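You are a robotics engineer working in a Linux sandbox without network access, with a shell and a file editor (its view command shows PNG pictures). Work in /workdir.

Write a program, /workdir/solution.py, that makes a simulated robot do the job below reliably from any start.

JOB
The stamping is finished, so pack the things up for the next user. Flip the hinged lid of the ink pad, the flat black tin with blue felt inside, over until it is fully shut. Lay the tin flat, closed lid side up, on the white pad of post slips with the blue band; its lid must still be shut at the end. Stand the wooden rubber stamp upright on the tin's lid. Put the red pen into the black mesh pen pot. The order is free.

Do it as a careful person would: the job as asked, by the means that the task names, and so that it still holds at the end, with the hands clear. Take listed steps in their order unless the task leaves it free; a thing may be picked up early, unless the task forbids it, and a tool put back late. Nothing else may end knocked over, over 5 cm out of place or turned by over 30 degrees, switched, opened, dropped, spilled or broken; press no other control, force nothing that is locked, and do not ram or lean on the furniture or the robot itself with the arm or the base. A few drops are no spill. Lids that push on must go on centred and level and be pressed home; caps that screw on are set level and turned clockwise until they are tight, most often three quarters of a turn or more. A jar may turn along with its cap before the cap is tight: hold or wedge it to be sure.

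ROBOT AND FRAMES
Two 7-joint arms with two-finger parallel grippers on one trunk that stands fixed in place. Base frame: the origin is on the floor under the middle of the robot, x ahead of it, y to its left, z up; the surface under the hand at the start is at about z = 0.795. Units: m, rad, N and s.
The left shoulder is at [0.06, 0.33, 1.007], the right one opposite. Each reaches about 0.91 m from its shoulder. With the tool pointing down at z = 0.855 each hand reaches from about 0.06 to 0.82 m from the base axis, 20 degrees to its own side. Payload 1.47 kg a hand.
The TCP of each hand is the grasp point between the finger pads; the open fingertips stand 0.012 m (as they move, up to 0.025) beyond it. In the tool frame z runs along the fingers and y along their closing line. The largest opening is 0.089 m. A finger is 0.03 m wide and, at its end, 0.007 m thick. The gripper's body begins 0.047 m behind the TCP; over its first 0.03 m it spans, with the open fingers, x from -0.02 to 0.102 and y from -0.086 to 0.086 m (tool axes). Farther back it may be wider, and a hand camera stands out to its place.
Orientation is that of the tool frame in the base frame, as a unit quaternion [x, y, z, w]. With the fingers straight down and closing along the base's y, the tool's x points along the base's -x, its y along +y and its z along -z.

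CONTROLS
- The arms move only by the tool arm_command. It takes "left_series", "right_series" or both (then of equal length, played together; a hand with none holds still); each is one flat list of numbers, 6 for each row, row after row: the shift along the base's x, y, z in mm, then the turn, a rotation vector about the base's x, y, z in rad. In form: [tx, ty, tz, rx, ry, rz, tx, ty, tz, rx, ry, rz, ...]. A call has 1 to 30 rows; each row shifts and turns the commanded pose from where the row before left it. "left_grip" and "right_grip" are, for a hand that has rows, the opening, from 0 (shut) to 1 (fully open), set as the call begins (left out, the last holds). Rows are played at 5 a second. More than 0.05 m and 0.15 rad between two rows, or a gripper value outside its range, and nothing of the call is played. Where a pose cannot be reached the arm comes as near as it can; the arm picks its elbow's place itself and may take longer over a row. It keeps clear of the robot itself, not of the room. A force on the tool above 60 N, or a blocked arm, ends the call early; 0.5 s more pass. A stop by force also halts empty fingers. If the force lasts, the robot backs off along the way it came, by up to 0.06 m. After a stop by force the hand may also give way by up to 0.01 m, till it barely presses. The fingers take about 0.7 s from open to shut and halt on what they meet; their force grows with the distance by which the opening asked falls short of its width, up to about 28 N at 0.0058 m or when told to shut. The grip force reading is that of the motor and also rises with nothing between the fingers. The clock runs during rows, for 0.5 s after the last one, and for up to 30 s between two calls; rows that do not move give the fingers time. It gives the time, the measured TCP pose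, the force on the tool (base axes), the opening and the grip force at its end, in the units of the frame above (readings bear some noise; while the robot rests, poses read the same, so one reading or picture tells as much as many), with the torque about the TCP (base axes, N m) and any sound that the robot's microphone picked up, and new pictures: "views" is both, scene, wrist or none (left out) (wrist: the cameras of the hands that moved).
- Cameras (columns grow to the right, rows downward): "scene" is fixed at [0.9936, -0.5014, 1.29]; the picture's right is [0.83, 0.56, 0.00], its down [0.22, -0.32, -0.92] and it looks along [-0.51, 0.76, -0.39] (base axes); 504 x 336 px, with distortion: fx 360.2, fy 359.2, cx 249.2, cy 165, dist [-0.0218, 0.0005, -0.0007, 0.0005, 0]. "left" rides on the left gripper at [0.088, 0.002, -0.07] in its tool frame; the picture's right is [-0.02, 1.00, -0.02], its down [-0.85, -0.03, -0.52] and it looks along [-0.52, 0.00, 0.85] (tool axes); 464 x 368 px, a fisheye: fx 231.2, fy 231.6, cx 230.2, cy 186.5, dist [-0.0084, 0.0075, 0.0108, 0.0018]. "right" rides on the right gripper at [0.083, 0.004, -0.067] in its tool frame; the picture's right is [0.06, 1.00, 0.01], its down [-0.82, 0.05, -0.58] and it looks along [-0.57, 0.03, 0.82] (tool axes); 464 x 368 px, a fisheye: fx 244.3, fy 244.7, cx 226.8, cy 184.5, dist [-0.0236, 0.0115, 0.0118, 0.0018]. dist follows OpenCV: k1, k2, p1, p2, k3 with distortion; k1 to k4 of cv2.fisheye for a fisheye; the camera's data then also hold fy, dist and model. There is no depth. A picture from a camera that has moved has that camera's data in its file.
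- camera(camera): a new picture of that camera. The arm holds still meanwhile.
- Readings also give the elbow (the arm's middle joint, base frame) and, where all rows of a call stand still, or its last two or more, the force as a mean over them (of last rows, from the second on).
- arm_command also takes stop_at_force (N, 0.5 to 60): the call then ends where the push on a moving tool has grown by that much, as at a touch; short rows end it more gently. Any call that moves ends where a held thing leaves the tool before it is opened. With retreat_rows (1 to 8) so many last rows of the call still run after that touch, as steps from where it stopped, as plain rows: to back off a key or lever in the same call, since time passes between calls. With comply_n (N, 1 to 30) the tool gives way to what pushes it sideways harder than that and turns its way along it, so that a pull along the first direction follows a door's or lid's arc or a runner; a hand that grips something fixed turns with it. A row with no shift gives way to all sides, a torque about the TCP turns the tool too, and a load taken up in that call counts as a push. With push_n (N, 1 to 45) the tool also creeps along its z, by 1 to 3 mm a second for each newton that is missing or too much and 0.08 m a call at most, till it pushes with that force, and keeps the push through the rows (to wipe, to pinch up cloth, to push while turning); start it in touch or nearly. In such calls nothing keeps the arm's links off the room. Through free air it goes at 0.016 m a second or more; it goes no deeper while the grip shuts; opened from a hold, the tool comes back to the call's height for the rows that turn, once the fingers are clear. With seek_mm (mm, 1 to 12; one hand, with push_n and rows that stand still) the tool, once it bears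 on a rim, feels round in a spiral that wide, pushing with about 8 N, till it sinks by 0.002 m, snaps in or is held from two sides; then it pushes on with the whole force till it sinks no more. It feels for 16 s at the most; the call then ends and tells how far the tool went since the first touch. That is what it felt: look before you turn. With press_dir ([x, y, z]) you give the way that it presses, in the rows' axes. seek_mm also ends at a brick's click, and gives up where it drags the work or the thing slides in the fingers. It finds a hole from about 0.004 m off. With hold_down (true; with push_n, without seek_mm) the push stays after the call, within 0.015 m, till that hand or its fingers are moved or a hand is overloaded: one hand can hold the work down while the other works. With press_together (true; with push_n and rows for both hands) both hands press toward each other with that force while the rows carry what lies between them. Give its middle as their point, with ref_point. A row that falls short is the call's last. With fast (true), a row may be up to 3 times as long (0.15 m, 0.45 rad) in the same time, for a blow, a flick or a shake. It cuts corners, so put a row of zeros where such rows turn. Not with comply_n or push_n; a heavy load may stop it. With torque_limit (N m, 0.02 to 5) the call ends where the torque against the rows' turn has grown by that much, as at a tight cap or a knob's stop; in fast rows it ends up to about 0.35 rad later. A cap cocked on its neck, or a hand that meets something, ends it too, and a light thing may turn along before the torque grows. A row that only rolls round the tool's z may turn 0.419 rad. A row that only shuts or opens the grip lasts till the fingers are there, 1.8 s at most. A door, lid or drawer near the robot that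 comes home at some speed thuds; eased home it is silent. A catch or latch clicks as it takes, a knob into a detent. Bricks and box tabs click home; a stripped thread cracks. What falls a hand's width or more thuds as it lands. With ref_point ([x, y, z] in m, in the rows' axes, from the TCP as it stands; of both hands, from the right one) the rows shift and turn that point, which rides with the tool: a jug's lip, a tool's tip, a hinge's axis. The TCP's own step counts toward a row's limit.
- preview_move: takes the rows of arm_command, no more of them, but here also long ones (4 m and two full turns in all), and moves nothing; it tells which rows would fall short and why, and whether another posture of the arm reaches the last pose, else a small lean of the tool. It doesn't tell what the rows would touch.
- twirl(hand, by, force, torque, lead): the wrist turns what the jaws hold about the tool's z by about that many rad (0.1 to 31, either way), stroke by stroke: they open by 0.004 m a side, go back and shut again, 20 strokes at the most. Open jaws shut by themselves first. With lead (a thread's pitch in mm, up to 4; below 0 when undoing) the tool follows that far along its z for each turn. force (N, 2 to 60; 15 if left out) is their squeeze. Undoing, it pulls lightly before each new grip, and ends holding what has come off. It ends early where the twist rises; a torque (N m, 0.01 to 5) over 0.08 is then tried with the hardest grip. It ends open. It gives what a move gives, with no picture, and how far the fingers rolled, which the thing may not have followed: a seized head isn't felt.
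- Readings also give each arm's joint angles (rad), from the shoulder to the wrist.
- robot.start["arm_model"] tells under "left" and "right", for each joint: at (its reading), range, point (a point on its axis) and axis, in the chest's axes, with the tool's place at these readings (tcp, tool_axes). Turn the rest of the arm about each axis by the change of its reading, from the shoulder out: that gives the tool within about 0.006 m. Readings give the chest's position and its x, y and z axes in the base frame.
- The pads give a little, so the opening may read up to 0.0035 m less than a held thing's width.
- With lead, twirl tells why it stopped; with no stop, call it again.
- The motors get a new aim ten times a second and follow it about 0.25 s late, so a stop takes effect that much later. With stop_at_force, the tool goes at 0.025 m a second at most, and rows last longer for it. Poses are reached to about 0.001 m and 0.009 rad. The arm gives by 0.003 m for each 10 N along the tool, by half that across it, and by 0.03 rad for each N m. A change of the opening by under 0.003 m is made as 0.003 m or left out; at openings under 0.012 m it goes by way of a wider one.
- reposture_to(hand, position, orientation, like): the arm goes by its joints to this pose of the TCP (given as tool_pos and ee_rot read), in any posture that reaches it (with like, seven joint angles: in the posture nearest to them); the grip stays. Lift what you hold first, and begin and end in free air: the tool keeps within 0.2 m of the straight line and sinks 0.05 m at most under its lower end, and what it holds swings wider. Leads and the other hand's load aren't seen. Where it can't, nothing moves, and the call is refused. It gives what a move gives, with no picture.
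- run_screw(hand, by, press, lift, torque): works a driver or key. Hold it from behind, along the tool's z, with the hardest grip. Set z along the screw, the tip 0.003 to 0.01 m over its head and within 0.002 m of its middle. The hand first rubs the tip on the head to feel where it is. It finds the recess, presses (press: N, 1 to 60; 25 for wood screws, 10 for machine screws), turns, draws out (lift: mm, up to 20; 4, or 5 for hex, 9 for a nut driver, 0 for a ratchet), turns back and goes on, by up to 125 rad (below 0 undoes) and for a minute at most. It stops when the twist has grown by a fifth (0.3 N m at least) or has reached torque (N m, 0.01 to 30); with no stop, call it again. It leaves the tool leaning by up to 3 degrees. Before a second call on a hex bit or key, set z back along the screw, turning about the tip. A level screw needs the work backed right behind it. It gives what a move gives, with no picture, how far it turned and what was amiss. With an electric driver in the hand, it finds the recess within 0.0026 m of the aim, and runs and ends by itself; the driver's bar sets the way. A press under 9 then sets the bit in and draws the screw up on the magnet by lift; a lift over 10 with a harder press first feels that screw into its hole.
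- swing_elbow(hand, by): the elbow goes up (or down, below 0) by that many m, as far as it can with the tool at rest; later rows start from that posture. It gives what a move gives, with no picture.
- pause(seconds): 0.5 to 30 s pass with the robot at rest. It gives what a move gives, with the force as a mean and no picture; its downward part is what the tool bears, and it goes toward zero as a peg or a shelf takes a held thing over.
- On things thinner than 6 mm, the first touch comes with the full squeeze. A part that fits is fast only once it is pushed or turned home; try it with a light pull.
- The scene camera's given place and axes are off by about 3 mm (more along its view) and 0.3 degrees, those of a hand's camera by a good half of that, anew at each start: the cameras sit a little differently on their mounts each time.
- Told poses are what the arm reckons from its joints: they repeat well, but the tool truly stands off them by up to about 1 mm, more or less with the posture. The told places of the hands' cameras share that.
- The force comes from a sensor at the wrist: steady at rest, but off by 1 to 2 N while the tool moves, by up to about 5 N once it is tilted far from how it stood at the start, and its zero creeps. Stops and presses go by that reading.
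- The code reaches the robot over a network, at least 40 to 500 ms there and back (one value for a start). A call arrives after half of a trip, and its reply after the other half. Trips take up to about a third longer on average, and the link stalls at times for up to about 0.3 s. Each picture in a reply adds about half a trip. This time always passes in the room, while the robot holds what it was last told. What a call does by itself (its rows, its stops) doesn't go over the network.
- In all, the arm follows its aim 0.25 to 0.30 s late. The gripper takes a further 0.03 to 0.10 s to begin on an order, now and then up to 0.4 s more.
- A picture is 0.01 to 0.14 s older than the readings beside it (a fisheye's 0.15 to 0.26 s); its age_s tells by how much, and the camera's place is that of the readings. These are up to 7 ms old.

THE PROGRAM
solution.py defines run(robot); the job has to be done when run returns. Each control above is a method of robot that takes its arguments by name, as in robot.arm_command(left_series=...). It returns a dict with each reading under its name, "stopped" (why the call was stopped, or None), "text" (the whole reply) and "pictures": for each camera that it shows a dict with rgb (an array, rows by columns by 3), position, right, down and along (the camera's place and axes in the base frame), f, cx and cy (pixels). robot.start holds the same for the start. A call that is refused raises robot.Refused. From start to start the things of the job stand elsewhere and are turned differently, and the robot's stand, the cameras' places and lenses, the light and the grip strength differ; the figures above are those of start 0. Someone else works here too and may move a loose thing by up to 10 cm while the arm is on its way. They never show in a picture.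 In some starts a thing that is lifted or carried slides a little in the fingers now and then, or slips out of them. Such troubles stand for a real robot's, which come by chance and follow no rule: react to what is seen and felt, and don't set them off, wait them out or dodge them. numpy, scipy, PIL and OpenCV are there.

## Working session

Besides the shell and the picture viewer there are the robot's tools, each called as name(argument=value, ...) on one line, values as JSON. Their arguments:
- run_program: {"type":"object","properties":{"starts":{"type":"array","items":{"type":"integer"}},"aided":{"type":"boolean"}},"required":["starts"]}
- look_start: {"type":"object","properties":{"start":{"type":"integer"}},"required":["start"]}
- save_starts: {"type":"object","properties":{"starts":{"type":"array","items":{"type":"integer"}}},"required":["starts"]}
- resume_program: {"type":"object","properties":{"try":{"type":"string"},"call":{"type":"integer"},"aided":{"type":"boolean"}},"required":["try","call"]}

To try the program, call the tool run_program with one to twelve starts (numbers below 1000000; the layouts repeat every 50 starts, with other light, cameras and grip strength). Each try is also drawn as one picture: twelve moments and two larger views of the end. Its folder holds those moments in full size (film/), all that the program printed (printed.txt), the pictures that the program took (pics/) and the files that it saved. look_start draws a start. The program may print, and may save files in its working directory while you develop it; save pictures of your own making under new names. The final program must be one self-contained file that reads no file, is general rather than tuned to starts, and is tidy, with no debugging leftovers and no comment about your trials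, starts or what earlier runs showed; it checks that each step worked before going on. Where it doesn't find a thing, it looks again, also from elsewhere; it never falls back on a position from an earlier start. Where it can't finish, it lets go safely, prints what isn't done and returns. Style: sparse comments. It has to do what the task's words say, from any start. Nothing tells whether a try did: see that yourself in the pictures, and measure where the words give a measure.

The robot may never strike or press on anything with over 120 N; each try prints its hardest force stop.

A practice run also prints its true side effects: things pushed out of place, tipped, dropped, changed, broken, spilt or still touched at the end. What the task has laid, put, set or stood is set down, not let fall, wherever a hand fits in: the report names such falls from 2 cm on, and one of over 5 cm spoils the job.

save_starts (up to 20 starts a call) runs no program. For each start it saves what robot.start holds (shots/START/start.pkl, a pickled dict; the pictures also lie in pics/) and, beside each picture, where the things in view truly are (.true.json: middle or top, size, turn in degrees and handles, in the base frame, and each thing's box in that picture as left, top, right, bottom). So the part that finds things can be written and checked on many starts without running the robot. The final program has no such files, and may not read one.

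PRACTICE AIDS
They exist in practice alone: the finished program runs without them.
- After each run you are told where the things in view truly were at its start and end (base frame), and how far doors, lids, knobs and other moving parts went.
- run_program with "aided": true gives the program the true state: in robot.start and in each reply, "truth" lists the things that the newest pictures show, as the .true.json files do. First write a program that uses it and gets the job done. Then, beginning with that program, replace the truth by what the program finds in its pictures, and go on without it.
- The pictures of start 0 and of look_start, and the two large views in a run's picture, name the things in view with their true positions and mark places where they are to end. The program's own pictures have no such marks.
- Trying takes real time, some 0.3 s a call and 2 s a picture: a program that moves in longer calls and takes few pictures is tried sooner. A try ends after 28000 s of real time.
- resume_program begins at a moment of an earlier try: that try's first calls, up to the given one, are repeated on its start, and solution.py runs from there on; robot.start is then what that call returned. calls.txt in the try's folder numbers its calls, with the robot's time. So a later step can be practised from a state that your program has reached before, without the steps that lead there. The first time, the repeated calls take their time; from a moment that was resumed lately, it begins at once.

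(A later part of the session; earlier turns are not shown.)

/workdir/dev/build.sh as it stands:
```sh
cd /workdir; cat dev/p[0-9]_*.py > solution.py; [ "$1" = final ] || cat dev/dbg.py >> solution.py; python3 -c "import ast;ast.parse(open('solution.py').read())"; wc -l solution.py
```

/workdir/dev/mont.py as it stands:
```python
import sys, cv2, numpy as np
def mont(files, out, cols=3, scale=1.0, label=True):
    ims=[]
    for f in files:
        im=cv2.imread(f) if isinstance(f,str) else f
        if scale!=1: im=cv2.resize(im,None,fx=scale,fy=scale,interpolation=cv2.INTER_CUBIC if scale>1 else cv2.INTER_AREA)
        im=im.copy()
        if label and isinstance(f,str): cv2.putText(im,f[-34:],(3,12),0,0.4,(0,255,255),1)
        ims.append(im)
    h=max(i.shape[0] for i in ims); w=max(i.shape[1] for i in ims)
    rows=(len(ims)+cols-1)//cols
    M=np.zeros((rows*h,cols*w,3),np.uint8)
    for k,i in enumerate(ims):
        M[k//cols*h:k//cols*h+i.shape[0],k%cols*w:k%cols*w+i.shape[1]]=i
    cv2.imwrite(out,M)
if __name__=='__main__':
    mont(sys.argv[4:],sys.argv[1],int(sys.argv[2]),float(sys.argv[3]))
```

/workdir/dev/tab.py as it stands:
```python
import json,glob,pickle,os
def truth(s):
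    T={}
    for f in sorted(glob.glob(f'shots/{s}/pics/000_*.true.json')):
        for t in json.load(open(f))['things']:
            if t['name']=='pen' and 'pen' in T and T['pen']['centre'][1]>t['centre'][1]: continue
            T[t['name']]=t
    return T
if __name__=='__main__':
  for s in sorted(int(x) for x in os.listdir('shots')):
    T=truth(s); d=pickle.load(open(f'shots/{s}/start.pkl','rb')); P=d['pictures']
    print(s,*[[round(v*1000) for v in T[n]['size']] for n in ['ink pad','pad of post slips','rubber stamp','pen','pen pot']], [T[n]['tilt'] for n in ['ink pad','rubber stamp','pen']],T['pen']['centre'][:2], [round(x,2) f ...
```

```bash
cd /workdir; cat dev/p6_plan.py
```

```text
@dataclass
class Grasp:
    load: Thing
    opening: float
    cost: float


@dataclass
class Plan:
    hand: Hand
    grasp: Grasp
    goal: Thing
    cost: float
    final: bool = True


def tip_pose(point, yaw, pitch, opening):
    """The tool pose that has the lowest edge of the fingertips at point."""
    frame = tool_frame(yaw, pitch)
    edge = FINGER_HALF_WIDTH * np.sin(pitch)
    return point + heading(yaw) * edge + UP * abs(edge) - frame[:, 2] * fingertip(opening), frame


def tip_height(position, frame, opening):
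    return position[2] + frame[2, 2] * fingertip(opening) - FINGER_HALF_WIDTH * abs(frame[2, 0])


def grasps(thing):
    """Ways to take hold of a thing as it lies."""
    floor, width = thing.corners()[:, 2].min(), thing.size[1]
    ways = []

    def low_down(point, yaw, pitch):
        return tip_pose(np.r_[point[:2], floor + 0.001], yaw, pitch, width - 0.002)

    if thing.kind == "tin":
        for yaw, pitch, back in product(thing.yaw + TWO_WAYS, (0.0, 0.25, 0.45, 0.6, 0.75, 0.9), (0.0, 0.012, 0.024)):
            pose = low_down(thing.middle - heading(yaw) * back, yaw, pitch)
            ways.append((pose, FULL_OPENING, 1.5 * pitch ** 2 + 0.3 * pitch + 40 * back))
    elif thing.kind == "pen":
        for yaw, pitch, along in product(thing.yaw + TWO_WAYS, (-0.3, -0.15, 0.0, 0.2, 0.4, 0.6), (-0.34, 0.32)):
            pose = low_down(thing.at([along, 0, 0.5]), yaw, pitch)
            ways.append((pose, 0.04, 3 * pitch ** 2 + 0.3 * (along > 0)))
    elif thing.upright:
        for turn, pitch in product(ALL_ROUND, (0.0, 0.3, 0.55, 0.8, 1.05)):
            frame = tool_frame(thing.yaw + turn, pitch)
            pose = thing.at(KNOB) - frame[:, 2] * 0.007, frame
            ways.append((pose, 0.075, 0.7 * pitch ** 2 + 0.5 * abs(np.sin(turn))))
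    else:
        along = np.arctan2(thing.frame[1, 2], thing.frame[0, 2])
        for yaw, pitch in product(along + TWO_WAYS, (-0.35, -0.2, 0.0, 0.3, 0.6, 0.85)):
            ways.append((low_down(thing.at(KNOB), yaw, pitch), 0.06, pitch ** 2))
    return [Grasp(seen_from(thing, *pose), opening, cost) for pose, opening, cost in ways]


def goals_on(thing, base):
    """Poses of a thing on top of base, with their costs: best square to it, centred and not jutting out."""
    goals = []
    for turn, shift in product(ALL_ROUND, ((0, 0), (0.1, 0), (-0.1, 0), (0, 0.1), (0, -0.1))):
        goal = replace(thing, position=base.at([*shift, 1]), frame=rot(UP * (base.yaw + turn)))
        foot = base.local(goal.at(BOX[::2] * [0.5, 0.5, 0]))
        jut = max((np.abs(foot[:, :2]) - base.size[:2] / 2).max(), 0)
        askew = abs(np.sin(turn)) + 0.5 * abs(np.sin(2 * turn))
        goals.append((goal, 100 * jut + (1.2 if thing.kind == "tin" else 0.3) * askew + 0.8 * any(shift)))
    return goals


def goals_in(pen, pot):
    """Poses of the pen standing on the pot's floor, on either end, leaning a little."""
    goals = []
    for yaw, end, lean in product(ALL_ROUND, (-1, 1), (-0.35, -0.2, 0.0, 0.2, 0.35)):
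        goal = pen.resting(pot.middle, rot(UP * yaw) @ rot([0, end * np.pi / 2 + lean, 0]), pot.position[2] + 0.003)
        axis = goal.frame[:, 0]
        shift = axis * (goal.middle[2] - pot.middle[2]) / axis[2] * [1, 1, 0]
        goals.append((replace(goal, position=goal.position + shift), 3 * lean ** 2))
    return goals


def release_opening(load):
    return min(load.size[1] + 0.028, FULL_OPENING)


class Planner:
    def __init__(self, rig, desk):
        self.rig, self.desk = rig, desk
        self.eye = np.array(rig.robot.start["pictures"]["scene"]["position"])
        self.parked = {}

    def body(self, hand, positions, frames, opening):
        postures, reached = hand.chain.inverse(positions, frames)
        arm = arm_spheres(hand.chain.forward(postures)[2])
        return np.concatenate([place_spheres(hand_spheres(opening), positions, frames), arm], 1), postures, reached

    def parking(self, hand):
        """A pose out of the way of the other hand and of the scene camera, and the arm's spheres there."""
        if hand not in self.parked:
            choices = list(product((0.8, 1.2, 0.4, 1.6, 0.0), (0.3, 0.42), (0.32, 0.45)))
            positions = np.array([np.r_[hand.chain.shoulder[:2], self.desk.height + height]
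                                  + heading(hand.outward * bearing) * radius for bearing, radius, height in choices])
            frames = np.array([tool_frame(hand.outward * bearing) for bearing, _, _ in choices])
            spheres = self.body(hand, positions, frames, FULL_OPENING)[0]
            offsets = spheres[..., :3] - self.eye
            hidden = 0.03 * np.arange(len(choices))
            for thing in self.desk.things.values():
                sight = unit(thing.middle - self.eye)
                ahead = np.maximum(offsets @ sight, 0)
                miss = np.linalg.norm(offsets - ahead[..., None] * sight, axis=2) - spheres[..., 3]
                hidden += (miss < 0.02 + 0.08 * ahead).any(1)
            best = hidden.argmin()
            self.parked[hand] = positions[best], frames[best], spheres[best]
        return self.parked[hand]

    def strain(self, hand, poses, opening, ignore=(), fingers_on=()):
        """What each tool pose costs in posture and tightness; infinite if it can't be had."""
        positions, frames = (np.array(part) for part in zip(*poses))
        spheres, postures, possible = self.body(hand, positions, frames, opening)
        middles, radii = spheres[..., :3], spheres[0, :, 3]
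        finger = np.arange(len(radii)) < FINGER_SPHERES
        gaps = np.where(finger, 1.0, middles[..., 2] - self.desk.height)
        for kind, thing in self.desk.things.items():
            if kind not in ignore:
                gaps = np.minimum(gaps, np.where(finger & (kind in fingers_on), 1.0, thing.distance(middles)))
        gaps = np.minimum(gaps, np.where(middles[..., 2] < hand.chain.shoulder[2],
                                         np.linalg.norm((middles - hand.chain.shoulder)[..., :2], axis=2) - 0.08, 1.0))
        bulky = radii > 0.02
        others = self.parking(self.rig.other(hand))[2][bulky]
        apart = np.linalg.norm(middles[:, bulky, None] - others[:, :3], axis=3) - others[:, 3]
        gaps[:, bulky] = np.minimum(gaps[:, bulky], apart.min(2) - 0.04)
        slack = ((gaps - radii) / np.where(radii > 0.04, 0.05, 0.02)).min(1)
        intrusion = (radii - lookup(self.desk.room, middles)) * (middles[..., 2] - radii < self.desk.height + 0.25)
        cost = 2.5 * (1 - np.clip(slack, 0, 1)) ** 2 + np.clip(25 * intrusion.max(1), 0, 2.0)
        cost += ramp(-postures[:, 3], -0.95, -0.58) + 1.5 * ramp(np.abs(postures[:, 6]), 1.5, 3.0) ** 2
        cost += 0.3 * np.abs(postures[:, 4]) + 0.8 * np.abs(postures[:, 2]) + 0.05 * np.abs(postures[:, 6])
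        return np.where(possible & (slack > 0.15), cost, np.inf)

    def best_pair(self, hand, ways, goals):
        """The cheapest plan from grasps whose own costs are settled."""
        pairs = []
        for grasp, (goal, cost) in product(ways, goals):
            position, frame = tool_pose(grasp.load, goal)
            if frame[2, 2] < -0.1 and np.linalg.norm(position - 0.247 * frame[:, 2] - hand.chain.shoulder) < 0.725:
                pairs.append((grasp.cost + cost + 0.5 * (1 + frame[2, 2]), grasp, goal, (position, frame)))
        pairs.sort(key=lambda pair: pair[0])
        best = Plan(hand, None, None, np.inf)
        for first in range(0, len(pairs), 300):
            costs, ways, targets, poses = zip(*pairs[first:first + 300])
            if costs[0] > best.cost - 0.1:
                break
            load = ways[0].load
            costs = costs + self.strain(hand, poses, release_opening(load), [load.kind], ["pad"])
            if costs.min() < best.cost:
                best = Plan(hand, ways[costs.argmin()], targets[costs.argmin()], costs.min())
        return best

    def direct(self, thing, goals):
        """The best way for one hand to take a thing to one of its goals."""
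        plans, ways = [], grasps(thing)
        here = moved_by(thing, self.desk.things[thing.kind]) < 0.001
        for hand in self.rig.hands:
            strains = self.strain(hand, [tool_pose(grasp.load, thing) for grasp in ways], ways[0].opening,
                                  [] if here else [thing.kind], [thing.kind, "pad"])
            usable = [replace(grasp, cost=grasp.cost + strain) for grasp, strain in zip(ways, strains)
                      if strain < np.inf]
            plans.append(self.best_pair(hand, usable, goals))
        return min(plans, key=lambda plan: plan.cost)

    def stopovers(self, thing, towards):
        """Poses on the bare desk from which the hand nearest to towards can take a thing on."""
        hand = min(self.rig.hands, key=lambda hand: np.linalg.norm(towards - hand.chain.shoulder))
        spots = self.desk.free_spots(thing.size[0] / 2 + 0.025, thing.kind)
        costs = 4 * np.abs(np.linalg.norm((spots - hand.chain.shoulder)[:, :2], axis=1) - 0.55)
        costs += np.linalg.norm(spots - thing.middle, axis=1)
        for other in self.desk.things.values():
            costs += (other.kind != thing.kind) * ramp(-other.distance(spots), -0.16, -0.08)
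        return [(thing.resting(spots[index], rot(UP * (hand.chain.bearing(spots[index]) + turn)), self.desk.height),
                 costs[index] + 0.8 * abs(np.sin(turn)))
                for index in np.argsort(costs)[:60] for turn in ALL_ROUND[::3]]

    def transfer(self, thing, goals):
        """The next carry of a thing: straight to a goal or, if that is awkward, to a stopover."""
        plan = self.direct(thing, goals)
        if plan.cost > 2.5:
            first = self.direct(thing, self.stopovers(thing, goals[0][0].middle))
            if first.cost < np.inf and first.cost + self.direct(first.goal, goals).cost + 0.8 < plan.cost:
                plan = replace(first, final=False)
        if plan.cost == np.inf:
            raise Setback(f"no hand can take the {thing.kind} to its place")
        return plan

    def route(self, hand, position, frame):
        """Rows to a pose that keep the arm and its load above whatever lies on the way."""
        chain, step = hand.chain, 0.04 if hand.load is None else 0.025
        leans = [split_frame(each)[0] for each in (hand.frame, frame)]
        rolls = chain.roll(hand.position, hand.frame), chain.roll(position, frame)
        swing = abs(rolls[1] - rolls[0]) + np.linalg.norm(leans[1] - leans[0])
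        shares = np.linspace(0, 1, 2 + int(max(np.linalg.norm(position - hand.position) / step, swing / 0.11)))
        positions = hand.position + np.outer(shares, position - hand.position)
        offsets = (positions - chain.shoulder) * [1, 1, 0]
        radii = np.linalg.norm(offsets, axis=1)
        positions += unit(offsets) * np.maximum(min(radii[0], radii[-1], 0.4) - radii, 0)[:, None]
        frames = np.array([rot(leans[0] + share * (leans[1] - leans[0]))
                           @ tool_frame(chain.bearing(point) + rolls[0] + share * (rolls[1] - rolls[0]))
                           for share, point in zip(shares, positions)])
        spheres = self.body(hand, positions, frames, FULL_OPENING)[0]
        if hand.load is not None:
            corners = np.c_[hand.load.corners(), np.zeros(len(hand.load.corners()))]
            spheres = np.concatenate([spheres, place_spheres(corners, positions, frames)], 1)
        ground = np.where(lookup(self.desk.room, spheres) < spheres[..., 3], 0.06, 0.015) + self.desk.height
        for thing in self.desk.things.values():
            reach = np.linalg.norm((thing.corners() - thing.middle)[:, :2], axis=1).max()
            near = np.linalg.norm(spheres[..., :2] - thing.middle[:2], axis=2) < reach + spheres[..., 3] + 0.06
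            ground = np.maximum(ground, near * thing.corners()[:, 2].max())
        needed = positions[:, 2] + (ground + 0.025 + spheres[..., 3] - spheres[..., 2]).max(1)
        heights = np.maximum(needed, positions[:, 2])
        heights = np.minimum(np.maximum.accumulate(heights), np.maximum.accumulate(heights[::-1])[::-1])
        rows = np.arange(len(shares))
        positions[:, 2] = (heights - 0.02 * np.abs(rows[:, None] - rows)).max(1)
        poses = list(zip(positions, frames))
        return (subdivided([(hand.position, hand.frame), poses[0]], step) + subdivided(poses, 0.048)
                + subdivided([poses[-1], (position, frame)], step))
```

```bash
cd /workdir; cat dev/p7_job.py; cat dev/dbg.py; cat dev/lib.py
```

```text
# Places (ahead, to the left) from which the right and the left hand look over the desk.
LOOKOUTS = [((0.52, -0.30), (0.52, 0.22)), ((0.42, -0.55), (0.60, 0.00)),
            ((0.62, -0.10), (0.45, 0.42)), ((0.35, -0.25), (0.33, 0.15))]
STEPS = {
    "lid": "shutting the ink pad's lid",
    "tin": "laying the ink pad on the post slips",
    "pen": "putting the pen into the pot",
    "stamp": "standing the stamp on the ink pad",
}
DESTINATION = {"tin": "pad", "stamp": "tin", "pen": "pot"}


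def lid_push(tin, yaw, pitch):
    """Tool poses that bring shut fingers from behind the open lid down along its arc."""
    frame = tool_frame(tin.yaw + yaw, pitch)
    poses = []
    for angle, gap in [(tin.lid, 0.022)] + [(angle, 0.0) for angle in np.linspace(tin.lid, 0.35, 8)]:
        lid = replace(tin, lid=angle)
        normal = unit(lid.on_lid(UP) - lid.on_lid([0, 0, 0]))
        thickness = FINGER_HALF_WIDTH * abs(normal @ frame[:, 0]) + 0.007 * abs(normal @ frame[:, 1])
        poses.append((lid.on_lid([0, -0.3, 1]) + normal * (gap + thickness) - frame[:, 2] * fingertip(0), frame))
    return poses


class Job:
    def __init__(self, robot):
        self.rig = Rig(robot)
        self.first_views = self.rig.views(min(hand.position[2] for hand in self.rig.hands) - 0.33)
        self.desk = Desk(desk_height(self.first_views))
        self.planner = Planner(self.rig, self.desk)
        self.latched = False
        self.set_down = set()
        self.missing = list(USUAL_SIZE)

    @property
    def things(self):
        return self.desk.things

    def look(self, hand, scene=False):
        return self.rig.look([hand], self.desk.height, scene)

    def travel(self, hand, position, frame, opening=None):
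        hand.move(self.planner.route(hand, position, frame), opening)

    def make_way(self, hand):
        """Parks the other hand."""
        other = self.rig.other(hand)
        position, frame, _ = self.planner.parking(other)
        if np.linalg.norm(other.position - position) > 0.02:
            self.travel(other, position, frame, FULL_OPENING)

    def overview(self, places):
        """Pictures of the desk from both hands and the scene camera."""
        turns = sorted(zip(self.rig.hands, places), key=lambda turn: turn[0].outward * (turn[0].position[1] - turn[1][1]))
        for hand, place in turns:
            position = np.r_[place, self.desk.height + 0.33]
            frame = tool_frame(hand.chain.bearing(position) / 2, 0.5)
            if self.desk.room is not None:
                self.travel(hand, position, frame, FULL_OPENING)
            if self.desk.room is None or abs(hand.reading("joint angles")[2]) > 0.3:
                hand.reposture(position, frame)
        return self.rig.look(self.rig.hands, self.desk.height, scene=True)

    def survey(self):
        """Finds every thing anew, looking from further places while one is missing."""
        for places in LOOKOUTS:
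            views = self.overview(places)
            if not self.things:
                self.desk.height = desk_height(views + self.first_views)
            missing = self.desk.survey(views)
            self.missing = missing if places is LOOKOUTS[0] else [kind for kind in missing if kind in self.missing]
            self.desk.chart(views, [hand.chain.shoulder for hand in self.rig.hands])
            if not self.missing:
                break

    def fingertip_choice(self, points, ignore=()):
        """The hand and pose that best set shut fingertips on one of the points."""
        choices = []
        for hand in self.rig.hands:
            angles = list(product(points, ALL_ROUND[::2], (0.0, 0.3, 0.55, 0.8)))
            poses = [tip_pose(point, hand.chain.bearing(point) + yaw, pitch, 0.0) for point, yaw, pitch in angles]
            costs = self.planner.strain(hand, poses, 0.0, fingers_on=ignore) + [3 * each[2] for each in angles]
            costs += np.linalg.norm(hand.position - points[0])
            choices.append((costs.min(), hand, poses[costs.argmin()]))
        cost, hand, pose = min(choices, key=lambda choice: choice[0])
        if cost == np.inf:
            raise Setback("no hand can get its fingertips there")
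        return hand, *pose

    def feel_desk(self):
        """Takes the desk's exact height by a light touch on a bare spot."""
        self.desk.set_height(np.median([thing.corners()[:, 2].min() for thing in self.things.values()]), 0.004)
        spots = self.desk.free_spots(0.05)
        if not len(spots):
            raise Setback("no bare spot of the desk is in sight")
        nearest = np.argsort(np.linalg.norm(spots - self.things.get("tin", usual("tin")).middle, axis=1))
        hand, position, frame = self.fingertip_choice(spots[nearest[:24:3]])
        self.make_way(hand)
        self.travel(hand, position + UP * 0.05, frame, 0.0)
        above = hand.touch(position, 0.014)
        hand.rise(0.06)
        if above is None or above > 0.012:
            raise Setback("the desk wasn't felt where it was seen")
        self.desk.set_height(self.desk.height + above, 0.001)

    def tip_lid_over(self):
        angles = list(product(ALL_ROUND[::2], (0.0, 0.3, 0.55, 0.8)))
        for _ in range(5):
            paths = [lid_push(self.things["tin"], *each) for each in angles]
            costs = np.array([self.planner.strain(hand, [path[0] for path in paths], 0.0)
                              + self.planner.strain(hand, [path[-1] for path in paths], 0.0, ["tin"])
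                              + [pitch + 0.4 * abs(np.sin(yaw)) for yaw, pitch in angles] for hand in self.rig.hands])
            if costs.min() == np.inf:
                raise Setback("no hand can get behind the lid")
            side, choice = np.unravel_index(costs.argmin(), costs.shape)
            hand = self.rig.hands[side]
            self.make_way(hand)
            self.travel(hand, paths[choice][0][0] + UP * 0.06, paths[choice][0][1], 0.0)
            moved = self.desk.follow("tin", self.look(hand, scene=True))
            if self.things["tin"].lid < 0.2:
                return
            if moved < 0.015:
                path = lid_push(self.things["tin"], *angles[choice])
                hand.move(hand.line(path[0][0] + UP * 0.03, path[0][1]))
                blocked = hand.feel(path[0][0], 4.0, 0.005) or hand.play(subdivided(path, 0.005), stop_at_force=12)
                hand.rise(0.06)
                if blocked:
                    raise Setback("the fingers met something firm at the lid")
                return
        raise Setback("the tin doesn't stay where it was seen")

    def press_lid(self):
        for _ in range(5):
            hand, position, frame = self.fingertip_choice([self.things["tin"].at([0, -0.3, 1])], ["tin", "pad"])
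            self.make_way(hand)
            self.travel(hand, position + UP * 0.09, frame, 0.0)
            moved = self.desk.follow("tin", self.look(hand))
            if self.things["tin"].lid > 0.2:
                raise Setback("the lid is still up")
            if moved < 0.008:
                break
        hand.rise(-0.06)
        self.rig.heard = ""
        ajar = hand.touch(position, 0.008)
        if ajar is not None and ajar < 0.02:
            for force in (10, 20, 35, 52):
                hand.feel(position - UP * 0.025, force, 0.001)
                if "click" in self.rig.heard:
                    break
            self.latched = "click" in self.rig.heard or abs(hand.position[2] - position[2]) < 0.0018
        hand.rise(0.07)
        if not self.latched:
            raise Setback("the lid didn't catch")

    def shut_lid(self):
        if self.things["tin"].lid > 0.2:
            self.tip_lid_over()
            self.things["tin"].lid = 0.0
        self.press_lid()

    def goals(self, thing):
        base = self.things[DESTINATION[thing.kind]]
        return goals_in(thing, base) if thing.kind == "pen" else goals_on(thing, base)

    def reach_for(self, kind):
        """Brings an open hand just above a thing, following it if it is moved; gives the plan."""
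        for _ in range(6):
            plan = self.planner.transfer(self.things[kind], self.goals(self.things[kind]))
            hand, grasp = plan.hand, plan.grasp
            self.make_way(hand)
            position, frame = tool_pose(grasp.load, self.things[kind])
            depth = self.things[kind].corners()[:, 2].max() - tip_height(position, frame, grasp.opening)
            self.travel(hand, position + UP * (depth + 0.075), frame, grasp.opening)
            if self.desk.follow(kind, self.look(hand)) > 0.02:
                continue
            position, frame = tool_pose(grasp.load, self.things[kind])
            hand.move(hand.line(position + UP * (depth + 0.015), frame))
            if self.desk.follow(kind, self.look(hand)) < 0.01:
                return plan
            hand.rise(0.05)
        raise Setback(f"the {kind} doesn't stay where it was seen")

    def take(self, plan):
        hand, grasp, kind = plan.hand, plan.grasp, plan.goal.kind
        thing = self.things[kind]
        position, frame = tool_pose(grasp.load, thing)
        hand.move(hand.line(np.r_[position[:2], hand.position[2]], frame))
        spare = tip_height(position, frame, grasp.opening) - thing.corners()[:, 2].min()
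        if spare > 0.02:
            blocked = hand.feel(position, 4.0, 0.005)
        else:
            above = hand.touch(position - UP * spare, 0.005)
            blocked = above is not None and above > 0.004
            hand.rise(spare if above is not None else spare + 0.005, step=0.004)
        if blocked:
            raise Setback(f"the fingers came down on something at the {kind}")
        hand.grip(0.0)
        hand.grip(None)
        if abs(hand.opening - thing.size[1]) > 0.004 + 0.07 * thing.size[1]:
            raise Setback(f"the fingers shut to {hand.opening * 1000:.0f} mm, which isn't the {kind}")
        self.set_down.discard(kind)
        hand.load = seen_from(self.things.pop(kind), hand.position, hand.frame)
        hand.rise(0.03, step=0.01)

    def carry(self, plan):
        """Brings the load above its goal, following the goal if it is moved; gives the goal."""
        hand, goal = plan.hand, plan.goal
        for _ in range(6):
            position, frame = tool_pose(hand.load, goal)
            above = UP * 0.04
            if plan.final and goal.kind == "pen":
                tip = min(goal.at([[-0.5, 0, 0.5], [0.5, 0, 0.5]]), key=lambda end: end[2])
                above = self.things["pot"].at(UP) + UP * 0.025 - tip
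            self.travel(hand, position + above, frame)
            if not plan.final or self.desk.follow(DESTINATION[goal.kind], self.look(hand, scene=True), 0.003) < 0.006:
                return goal
            goal = self.planner.best_pair(hand, [Grasp(hand.load, 0.0, 0.0)], self.goals(hand.held())).goal
            if goal is None:
                raise Setback(f"the {DESTINATION[hand.load.kind]} has gone out of this hand's reach")
        raise Setback(f"the {DESTINATION[goal.kind]} doesn't stay where it was seen")

    def put_down(self, hand, goal):
        above = hand.touch(tool_pose(hand.load, goal)[0], 0.012)
        if above is None or above > 0.03:
            hand.rise(0.04)
            raise Setback(f"the {goal.kind} didn't come to rest where it should")
        self.let_go(hand, goal)

    def let_go(self, hand, thing):
        self.things[thing.kind], hand.load = thing, None
        hand.grip(release_opening(thing))
        hand.rise(0.03, step=0.006)
        hand.rise(0.06)

    def move_thing(self, kind):
        plan = self.reach_for(kind)
        self.take(plan)
        self.put_down(plan.hand, self.carry(plan))
        if plan.final:
            self.set_down.add(kind)

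    def free_hands(self):
        """After a setback: sets down what is still held, opens the fingers and draws them up."""
        for hand in self.rig.hands:
            if hand.load is not None and hand.opening < 0.4 * hand.load.size[1]:
                thing, hand.load = hand.held(), None
                self.things[thing.kind] = thing.resting(thing.middle, rot(UP * thing.yaw), self.desk.height)
                self.latched &= thing.kind != "tin"
            elif hand.load is not None:
                stopovers = self.planner.stopovers(hand.held(), hand.chain.shoulder)
                plan = self.planner.best_pair(hand, [Grasp(hand.load, 0.0, 0.0)], stopovers)
                if plan.goal is None:
                    raise Setback(f"there is no room to set the {hand.load.kind} down")
                self.put_down(hand, self.carry(replace(plan, final=False)))
            elif hand.position[2] < self.desk.height + 0.1:
                hand.grip(min(hand.opening + 0.03, FULL_OPENING))
                hand.rise(0.07)

    def undone(self):
        """The steps that the last survey doesn't show as done."""
        tin, pad, stamp, pen, pot = (None if kind in self.missing else self.things.get(kind) for kind in USUAL_SIZE)
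        if tin and tin.lid > 0.2:
            self.latched = False
        done = {
            "lid": tin and self.latched,
            "tin": tin and pad and pad.covers(tin.middle, -0.025),
            "pen": pen and pot and pot.covers(pen.middle) and pen.middle[2] > self.desk.height + 0.03,
            "stamp": stamp and tin and stamp.upright and tin.covers(stamp.middle, -0.018),
        }
        return [step for step in STEPS if not (done[step] and (step == "lid" or step in self.set_down))]

    def next_step(self, failures):
        undone = self.undone()
        waits_for = {"tin": {"lid"}, "stamp": {"lid", "tin"}}
        needs = {"lid": {"tin"}, **{kind: {kind, base} for kind, base in DESTINATION.items()}}
        ready = [step for step in undone if failures[step] < 6 and not needs[step] & set(self.missing)
                 and not waits_for.get(step, set()) & set(undone)]
        return min(ready, key=lambda step: failures[step] // 2, default=None)

    def work(self):
        failures = dict.fromkeys([*STEPS, None], 0)
        for _ in range(30):
            step = None
            try:
                self.free_hands()
                self.survey()
                if self.desk.height_error > 0.002 and self.things:
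                    self.feel_desk()
                step = self.next_step(failures)
                if step is None:
                    break
                if step == "lid":
                    self.shut_lid()
                else:
                    self.move_thing(step)
            except Setback as setback:
                print(f"Setback: {setback}.")
                failures[step] += 1


def run(robot):
    job = Job(robot)
    job.work()
    for step in job.undone():
        print(f"Not done: {STEPS[step]}.")


# ---- development instrumentation ----
import pickle, time, builtins, traceback
np.set_printoptions(precision=3, suppress=True, linewidth=200)
_LOG = open("log.txt", "w"); _REC = []; _S = {"truth": {}, "rig": None, "n": 0}
_NAMES = {'ink pad': 'tin', 'pad of post slips': 'pad', 'rubber stamp': 'stamp', 'pen': 'pen', 'pen pot': 'pot', 'ink pad lid': 'lid'}
def _log(*a):
    builtins.print(f"[{_S['n']} {_S['rig'].readings.get('clock') if _S['rig'] else 0}]", *a, file=_LOG, flush=True)
def print(*a):
    _log(*a); builtins.print(f"[{_S['n']}]", *[str(x)[:110] for x in a])
def _wrap(cls, name, after):
    f = getattr(cls, name)
    def g(self, *a, **k):
        t = time.process_time(); r = f(self, *a, **k); after(self, r, time.process_time() - t, *a, **k); return r
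    setattr(cls, name, g)
def _call(self, r, dt, control, **k):
    _S["rig"] = self; _S["n"] += 1
    pens = [t for t in r.get("truth") or [] if t["name"] == "pen"]
    if r.get("pictures"):
        _S["truth"] = {_NAMES[t["name"]]: t for t in r.get("truth") or [] if t["name"] in _NAMES}
        if pens: _S["truth"]["pen"] = max(pens, key=lambda t: t["centre"][1])
        job = _S["job"]
        _REC.append(dict(n=_S["n"], reply=dict(r), things={k: vars(t).copy() for k, t in job.things.items()}, height=job.desk.height,
                         loads={h.side: vars(h.load).copy() for h in self.hands if h.load is not None}, stack=[f.name for f in traceback.extract_stack()][5:]))
    if r.get("stopped") or r.get("heard"):
        _log("   stop:", str(r.get("stopped"))[:75], "heard:", r.get("heard"), [(r[h.side + "_tool_pos"]) for h in self.hands if h.side + "_series" in k])
def _desc(t):
    s = f"{t.kind} sc {t.score:.2f} at {t.middle} yaw {np.degrees(t.yaw):.0f} tilt {np.degrees(np.arccos(min(1, t.frame[2,2]))):.0f} size {(t.size*1000).round(1)}" + (f" lid {np.degrees(t.lid):.0f}" if t.kind == "tin" else "")
    T = _S["truth"].get(t.kind)
    if T: s += f" ERR {((t.middle - T['centre'])*1000).round()} yaw {np.degrees(wrap(t.yaw - np.radians(T['yaw']), np.pi)):.0f} tilt {T['tilt']}"
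    return s
def _plan(self, p, dt, *a, **k):
    g = tool_pose(p.grasp.load, self.desk.things[p.goal.kind]); e = tool_pose(p.grasp.load, p.goal)
    _log(f"plan {p.goal.kind} {p.hand.side} final={p.final} cost {p.cost:.2f} (grasp {p.grasp.cost:.2f}) pitch {np.arcsin(g[1][2,0]):.2f}->{np.arcsin(e[1][2,0]):.2f} roll {p.hand.chain.roll(*g):.2f}->{p.hand.chain.roll(*e):.2f} to {p.goal.middle} {dt:.1f}s")
_wrap(Rig, "call", _call)
_wrap(Desk, "find", lambda self, r, dt, *a, **k: _log(" find", _desc(r), f"{dt:.1f}s"))
_wrap(Desk, "pen_in_pot", lambda self, r, dt, *a, **k: _log(" in pot", r and _desc(r)))
_wrap(Desk, "set_height", lambda self, r, dt, *a, **k: _log("height", round(self.height, 4)))
_wrap(Planner, "transfer", _plan)
_wrap(Hand, "touch", lambda self, r, dt, *a, **k: _log("touch", self.side, r if r is None else round(r * 1000, 1), "q", self.reading("joint angles")))
_wrap(Hand, "grip", lambda self, r, dt, *a, **k: _log("grip", self.side, a, self.opening))
_wrap(Job, "next_step", lambda self, r, dt, *a, **k: _log("STEP", r, "missing", self.missing))
if hasattr(Job, "check_load"): _wrap(Job, "check_load", lambda self, r, dt, hand, *a, **k: _log(" load", r, _desc(hand.held()), hand.opening))
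_wrap(Job, "__init__", lambda self, r, dt, *a, **k: _S.update(job=self))
_run = run
def run(robot):
    t0 = time.time()
    try:
        _run(robot)
    finally:
        pickle.dump((dict(robot.start), _REC), open("rec.pkl", "wb"))
        _log("real", round(time.time() - t0), "cpu", round(time.process_time()))
import sys,pickle,time,os,glob
sys.path.insert(0,'/workdir/dev')
for _f in sorted(glob.glob('/workdir/dev/p[0-9]_*.py')): exec(compile(open(_f).read(),_f,'exec'))
np.set_printoptions(precision=4,suppress=True,linewidth=200)
from mont import mont
from tab import truth
NAMES={'ink pad':'tin','pad of post slips':'pad','rubber stamp':'stamp','pen':'pen','pen pot':'pot'}
def true_things(T):
    if isinstance(T,list):
        D={}
        for t in T:
            if t['name']=='pen' and 'pen' in D and D['pen']['centre'][1]>t['centre'][1]: continue
            D[t['name']]=t
        T=D
    out={}
    for n,k in NAMES.items():
        if n in T:
            t=T[n]; us=np.array(USUAL_SIZE[k]); big=us.argmax(); size=us*t['size'][big]/us[big]
            out[k]=Thing(k,np.r_[t['centre'][:2],t['foot_top_z'][0]],rot(UP*np.radians(t['yaw'])),size,np.radians(T['ink pad lid']['now']) if k=='tin' and 'ink pad lid' in T else 0)
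            out[k].tilt=t['tilt']; out[k].centre=np.array(t['centre'])
    return out
def spheres_of(r,start):
    out=[]
    for s in ('left','right'):
        p=np.array([r[s+'_tool_pos']]); R=Rotation.from_quat([r[s+'_ee_rot']]).as_matrix(); w=r[s+'_gripper_width']
        out.append(place_spheres(hand_spheres(w),p,R)[0])
        out.append(arm_spheres(Chain(start,s).forward(np.array([r[s+'_joint angles']]))[2])[0])
    return np.vstack(out)
def draw(v,things,S=2,col=(0,255,0),im=None,mask=True):
    if im is None:
        im=np.clip(v.image[...,2::-1]*140,0,255).astype(np.uint8).copy()
        if mask: im[v.image[...,3]<0.5,2]=120
        im=cv2.resize(im,None,fx=S,fy=S,interpolation=cv2.INTER_CUBIC)
    for t in things:
        if t is None: continue
        for c,P in t.parts():
            h=cv2.convexHull(v.flatten(P,t.middle).astype(np.float32),returnPoints=False)[:,0]
            Q=np.vstack([np.linspace(P[a],P[b],6) for a,b in zip(h,np.roll(h,-1))])
            px=(v.project(Q)+0.5)*S-0.5
            cv2.polylines(im,[(np.clip(px,-5000,5000)*8).astype(np.int32)],True,col,1,cv2.LINE_AA,3)
    return im
def crop(v,im,t,S,size=300,r=None):
    c=(v.project(t.middle[None])[0]+0.5)*S; r=(r or max(t.size)*0.8)/v.pixel_size(t.middle)*S
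    M=np.array([[size/2/r,0,size/2-c[0]*size/2/r],[0,size/2/r,size/2-c[1]*size/2/r]])
    return cv2.warpAffine(im,M,(size,size),flags=cv2.INTER_AREA if r>size/2 else cv2.INTER_LINEAR)
class FakeRobot:
    class Refused(Exception): pass
    def __init__(s,start): s.start=start
def load_run(d):
    if not os.path.isdir(d): d=glob.glob(f'/workdir/runs/{d}')[-1]
    return pickle.load(open(d+'/rec.pkl','rb'))
def views_of(start,e,height=None):
    r=e['reply']; sp=spheres_of(r,start)
    loads=[placed(Thing(**l),np.array(r[s+'_tool_pos']),Rotation.from_quat(r[s+'_ee_rot']).as_matrix()) for s,l in e['loads'].items()]
    return [View(p,sp,height or e['height']).without(loads) for p in r['pictures'].values()]
def state_at(start,rec,i):
    rig=Rig(FakeRobot(start)); e=rec[i]; rig.readings=e['reply']
    for h in rig.hands: h.position,h.frame=h.measured()
    desk=Desk(e['height']); desk.things={k:Thing(**t) for k,t in rec[1]['things'].items()}
    desk.chart(views_of(start,rec[0],e['height']),[h.chain.shoulder for h in rig.hands])
    desk.things={k:Thing(**t) for k,t in e['things'].items()}
    return rig,desk,Planner(rig,desk)
def chart_img(desk):
    im=np.zeros(desk.bare.shape+(3,),np.uint8); im[desk.room>0]=(90,60,0); im[desk.bare]=(200,200,200)
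    P=grid(AREA_X,AREA_Y,desk.height+0.004)
    for t in desk.things.values(): im[t.distance(P)<0.002]=(0,0,255)
    return im[::-1,::-1].copy()
```

```bash
cd /workdir; sh dev/build.sh; nproc
```

```text
1524 solution.py
2
```

run_program(starts=[0,2,3,4,5,7], aided=true)

```text
start 0: the program ran to its end; ended at 221 s after 98 calls; force stops 0; side effects: none; picture: runs/007_start0/film.png
truly, at the start (base frame, m): ink pad lid middle [0.615, 0.056, 0.841], turned to 93.3 degrees (shut 0.0, open 179.0); ink pad middle [0.598, 0.01, 0.802], turned -20.0 degrees; pad of post slips middle [0.839, 0.179, 0.799], turned 81.0 degrees; rubber stamp middle [0.637, 0.156, 0.836], turned 69.0 degrees; pen middle [0.51, 0.527, 0.8], turned 60.0 degrees; pen pot middle [0.771, 0.559, 0.844], turned -42.0 degrees
truly, at the end (base frame, m): ink pad lid middle [0.842, 0.179, 0.819], turned to -0.0 degrees (shut 0.0, open 179.0); ink pad middle [0.842, 0.179, 0.812], turned -9.0 degrees; pad of post slips middle [0.839, 0.179, 0.799], turned 81.0 degrees; rubber stamp middle [0.845, 0.178, 0.862], turned -9.0 degrees; pen middle [0.771, 0.566, 0.857], turned -138.0 degrees; pen pot middle [0.77, 0.558, 0.844], turned -42.0 degrees; stapler arm middle [0.842, -0.329, 0.84], turned to -0.0 degrees (shut 0.0, open 9.0)
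truly, parts that move: ink pad lid turns from 0 (shut) to 179 (open) degrees: 93.3 at the start, -0 to 93.3 on the way, -0 at the end; stapler arm turns from 0 (shut) to 9 (open) degrees: -0 at the start, -0 to -0 on the way, -0 at the end; cable flap turns from 0 (shut) to 105 (open) degrees: 70.4 at the start, 70.4 to 70.4 on the way, 70.4 at the end

start 2: the program crashed; ended at 9 s after 3 calls; force stops 0; side effects: none; picture: runs/007_start2/film.png
truly, at the start (base frame, m): ink pad lid middle [0.496, -0.458, 0.854], turned to 74.4 degrees (shut 0.0, open 179.0); ink pad middle [0.502, -0.493, 0.814], turned 10.0 degrees; pad of post slips middle [0.707, -0.145, 0.812], turned -55.0 degrees; rubber stamp middle [0.442, -0.212, 0.848], turned 113.0 degrees; pen middle [0.613, 0.035, 0.813], turned -105.0 degrees; pen pot middle [0.625, 0.268, 0.863], turned 121.0 degrees
truly, at the end (base frame, m): ink pad lid middle [0.496, -0.458, 0.854], turned to 74.4 degrees (shut 0.0, open 179.0); ink pad middle [0.502, -0.493, 0.814], turned 10.0 degrees; pad of post slips middle [0.707, -0.145, 0.812], turned -55.0 degrees; rubber stamp middle [0.442, -0.212, 0.848], turned 113.0 degrees; pen middle [0.613, 0.035, 0.813], turned -105.0 degrees; pen pot middle [0.625, 0.268, 0.863], turned 121.0 degrees
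truly, parts that move: ink pad lid turns from 0 (shut) to 179 (open) degrees: 74.4 at the start, 74.4 to 74.4 on the way, 74.4 at the end
Traceback (most recent call last):
  File "solution.py", line 1521, in run
    _run(robot)
    ~~~~^^^^^^^
  File "solution.py", line 1469, in run
    job.work()
    ~~~~~~~~^^
  File "solution.py", line 1452, in work
    self.survey()
    ~~~~~~~~~~~^^
  File "solution.py", line 1236, in survey
    missing = self.desk.survey(views)
  File "solution.py", line 904, in survey
    thing = self.find(kind, views, anywhere=True, shift=0.004)
  File "solution.py", line 1486, in g
    t = time.process_time(); r = f(self, *a, **k); after(self, r, time.process_time() - t, *a, **k); return r
                                 ~^^^^^^^^^^^^^^^
  File "solution.py", line 868, in find
    found = search(known or best, views, spots, lambda spot: self.support(kind, spot), freedom)
  File "solution.py", line 683, in search
    fits = [fit(guess.resting(guess.middle, guess.frame, support(guess.middle)), views, freedom) for guess in guesses]
            ~~~^^^^^^^^^^^^^^^^^^^^^^^^^^^^^^^^^^^^^^^^^^^^^^^^^^^^^^^^^^^^^^^^^^^^^^^^^^^^^^^^^
  File "solution.py", line 561, in fit
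    gap, clear, in_sight = find_edges(view, middle, points[0], normals, contrasts,
                           ~~~~~~~~~~^^^^^^^^^^^^^^^^^^^^^^^^^^^^^^^^^^^^^^^^^^^^^
  File "solution.py", line 496, in find_edges
    rgb, seen = view.sample(middle + flat @ view.across(middle))
                ~~~~~~~~~~~^^^^^^^^^^^^^^^^^^^^^^^^^^^^^^^^^^^^^
  File "solution.py", line 430, in sample
    values = cv2.remap(self.image, pixels.reshape(len(pixels), -1, 2), None, cv2.INTER_LINEAR)
                                   ~~~~~~~~~~~~~~^^^^^^^^^^^^^^^^^^^^
ValueError: cannot reshape array of size 0 into shape (0,newaxis,2)

start 3: the program ran to its end; ended at 709 s after 320 calls; force stops 0; side effects: none; picture: runs/007_start3/film.png
truly, at the start (base frame, m): ink pad lid middle [0.835, -0.18, 0.769], turned to 93.5 degrees (shut 0.0, open 179.0); ink pad middle [0.791, -0.171, 0.733], turned -103.0 degrees; pad of post slips middle [0.771, 0.087, 0.73], turned 57.0 degrees; rubber stamp middle [0.462, -0.015, 0.764], turned 44.0 degrees; pen middle [0.56, 0.288, 0.731], turned -91.0 degrees; pen pot middle [0.821, 0.32, 0.774], turned -39.0 degrees
truly, at the end (base frame, m): ink pad lid middle [0.579, -0.075, 0.739], turned to -0.0 degrees (shut 0.0, open 179.0); ink pad middle [0.579, -0.075, 0.733], turned -157.0 degrees; pad of post slips middle [0.771, 0.087, 0.73], turned 57.0 degrees; rubber stamp middle [0.462, -0.015, 0.764], turned 44.0 degrees; pen middle [0.826, 0.32, 0.788], turned -179.0 degrees; pen pot middle [0.821, 0.32, 0.774], turned -39.0 degrees
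truly, parts that move: ink pad lid turns from 0 (shut) to 179 (open) degrees: 93.5 at the start, -0 to 93.5 on the way, -0 at the end; cable flap turns from 0 (shut) to 105 (open) degrees: 103.9 at the start, 103.9 to 103.9 on the way, 103.9 at the end; stapler arm turns from 0 (shut) to 9 (open) degrees: -0 at the start, -0 to -0 on the way, -0 at the end
[63] Setback: the pad can't be made out where it was.
[89] Setback: the pad can't be made out where it was.
[139] Setback: the pad can't be made out where it was.
[164] Setback: the pad can't be made out where it was.
[189] Setback: the pad can't be made out where it was.
[213] Setback: the tin slipped out of the fingers.
[227] Setback: the right hand was held up: it fell short.
[229] Setback: the right hand was held up: it fell short.
[245] Setback: the right hand was held up: it fell short.
[247] Setback: the right hand was held up: it fell short.
[262] Setback: the left hand was held up: it fell short.
[264] Setback: the left hand was held up: it fell short.
[279] Setback: the left hand was held up: it fell short.
[281] Setback: the left hand was held up: it fell short.
[296] Setback: the left hand was held up: it fell short.
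[298] Setback: the left hand was held up: it fell short.
[313] Setback: the left hand was held up: it fell short.
[315] Setback: the left hand was held up: it fell short.
[320] Not done: shutting the ink pad's lid.
[320] Not done: laying the ink pad on the post slips.
[320] Not done: standing the stamp on the ink pad.

start 4: the program ran to its end; ended at 233 s after 95 calls; force stops 0; side effects: none; picture: runs/007_start4/film.png
truly, at the start (base frame, m): ink pad lid middle [0.553, -0.217, 0.826], turned to 91.7 degrees (shut 0.0, open 179.0); ink pad middle [0.523, -0.181, 0.787], turned -141.0 degrees; pad of post slips middle [0.457, 0.191, 0.785], turned -91.0 degrees; rubber stamp middle [0.351, 0.211, 0.82], turned -137.0 degrees; pen middle [0.292, -0.002, 0.786], turned 104.0 degrees; pen pot middle [0.648, 0.081, 0.835], turned -123.0 degrees
truly, at the end (base frame, m): ink pad lid middle [0.455, 0.195, 0.804], turned to -0.0 degrees (shut 0.0, open 179.0); ink pad middle [0.455, 0.195, 0.797], turned -77.0 degrees; pad of post slips middle [0.457, 0.191, 0.785], turned -91.0 degrees; rubber stamp middle [0.455, 0.195, 0.846], turned -76.0 degrees; pen middle [0.653, 0.078, 0.849], turned 151.0 degrees; pen pot middle [0.649, 0.081, 0.835], turned -123.0 degrees; stapler arm middle [0.749, -0.51, 0.823], turned to -0.0 degrees (shut 0.0, open 9.0)
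truly, parts that move: ink pad lid turns from 0 (shut) to 179 (open) degrees: 91.7 at the start, -0 to 91.7 on the way, -0 at the end; stapler arm turns from 0 (shut) to 9 (open) degrees: -0 at the start, -0 to -0 on the way, -0 at the end; cable flap turns from 0 (shut) to 105 (open) degrees: 77.3 at the start, 77.3 to 77.3 on the way, 77.3 at the end

start 5: the program crashed; ended at 109 s after 48 calls; force stops 0; side effects: none; picture: runs/007_start5/film.png
truly, at the start (base frame, m): ink pad lid middle [0.428, -0.29, 0.77], turned to 80.0 degrees (shut 0.0, open 179.0); ink pad middle [0.444, -0.322, 0.734], turned 27.0 degrees; pad of post slips middle [0.537, -0.125, 0.732], turned -178.0 degrees; rubber stamp middle [0.382, -0.165, 0.765], turned -127.0 degrees; pen middle [0.39, 0.016, 0.732], turned -37.0 degrees; pen pot middle [0.711, 0.103, 0.776], turned 129.0 degrees; stapler arm middle [0.674, -0.52, 0.766], turned to -0.0 degrees (shut 0.0, open 9.0); stapler middle [0.675, -0.518, 0.743], turned -97.0 degrees; pen middle [0.494, -0.702, 0.732], turned -13.0 degrees
truly, at the end (base frame, m): ink pad lid middle [0.466, -0.253, 0.741], turned to -0.0 degrees (shut 0.0, open 179.0); ink pad middle [0.466, -0.253, 0.734], turned 25.0 degrees; pad of post slips middle [0.537, -0.125, 0.732], turned -178.0 degrees; rubber stamp middle [0.382, -0.165, 0.765], turned -127.0 degrees; pen middle [0.39, 0.016, 0.732], turned -37.0 degrees; pen pot middle [0.711, 0.103, 0.776], turned 129.0 degrees; stapler arm middle [0.674, -0.52, 0.766], turned to -0.0 degrees (shut 0.0, open 9.0); stapler middle [0.675, -0.518, 0.743], turned -97.0 degrees
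truly, parts that move: ink pad lid turns from 0 (shut) to 179 (open) degrees: 80 at the start, -0 to 80 on the way, -0 at the end; stapler arm turns from 0 (shut) to 9 (open) degrees: -0 at the start, -0 to -0 on the way, -0 at the end; cable flap turns from 0 (shut) to 105 (open) degrees: 94.1 at the start, 94.1 to 94.1 on the way, 94.1 at the end
[45] Setback: the tin slipped out of the fingers.
Traceback (most recent call last):
  File "solution.py", line 1521, in run
    _run(robot)
    ~~~~^^^^^^^
  File "solution.py", line 1469, in run
    job.work()
    ~~~~~~~~^^
  File "solution.py", line 1452, in work
    self.survey()
    ~~~~~~~~~~~^^
  File "solution.py", line 1236, in survey
    missing = self.desk.survey(views)
  File "solution.py", line 904, in survey
    thing = self.find(kind, views, anywhere=True, shift=0.004)
  File "solution.py", line 1486, in g
    t = time.process_time(); r = f(self, *a, **k); after(self, r, time.process_time() - t, *a, **k); return r
                                 ~^^^^^^^^^^^^^^^
  File "solution.py", line 863, in find
    best = fit(known, views, spread(shift, self.height_error, yaw=0.1, scale=0.025, shape=0.012))
  File "solution.py", line 561, in fit
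    gap, clear, in_sight = find_edges(view, middle, points[0], normals, contrasts,
                           ~~~~~~~~~~^^^^^^^^^^^^^^^^^^^^^^^^^^^^^^^^^^^^^^^^^^^^^
  File "solution.py", line 496, in find_edges
    rgb, seen = view.sample(middle + flat @ view.across(middle))
                ~~~~~~~~~~~^^^^^^^^^^^^^^^^^^^^^^^^^^^^^^^^^^^^^
  File "solution.py", line 430, in sample
    values = cv2.remap(self.image, pixels.reshape(len(pixels), -1, 2), None, cv2.INTER_LINEAR)
                                   ~~~~~~~~~~~~~~^^^^^^^^^^^^^^^^^^^^
ValueError: cannot reshape array of size 0 into shape (0,newaxis,2)

start 7: the program ran to its end; ended at 255 s after 97 calls; force stops 0; side effects: none; picture: runs/007_start7/film.png
truly, at the start (base frame, m): ink pad lid middle [0.257, -0.502, 0.741], turned to 89.6 degrees (shut 0.0, open 179.0); ink pad middle [0.23, -0.532, 0.706], turned -43.0 degrees; pad of post slips middle [0.622, -0.603, 0.703], turned 57.0 degrees; rubber stamp middle [0.485, -0.286, 0.735], turned 8.0 degrees; pen middle [0.588, -0.104, 0.704], turned -16.0 degrees; pen pot middle [0.714, -0.234, 0.745], turned 154.0 degrees
truly, at the end (base frame, m): ink pad lid middle [0.623, -0.606, 0.72], turned to -0.0 degrees (shut 0.0, open 179.0); ink pad middle [0.623, -0.606, 0.714], turned 57.0 degrees; pad of post slips middle [0.622, -0.603, 0.703], turned 57.0 degrees; rubber stamp middle [0.623, -0.61, 0.758], turned 57.0 degrees; pen middle [0.719, -0.235, 0.758], turned -173.0 degrees; pen pot middle [0.714, -0.234, 0.745], turned 154.0 degrees
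truly, parts that move: ink pad lid turns from 0 (shut) to 179 (open) degrees: 89.6 at the start, -0 to 89.6 on the way, -0 at the end; stapler arm turns from 0 (shut) to 9 (open) degrees: -0 at the start, -0 to -0 on the way, -0 at the end; cable flap turns from 0 (shut) to 105 (open) degrees: 97.3 at the start, 97.3 to 97.3 on the way, 97.3 at the end
```

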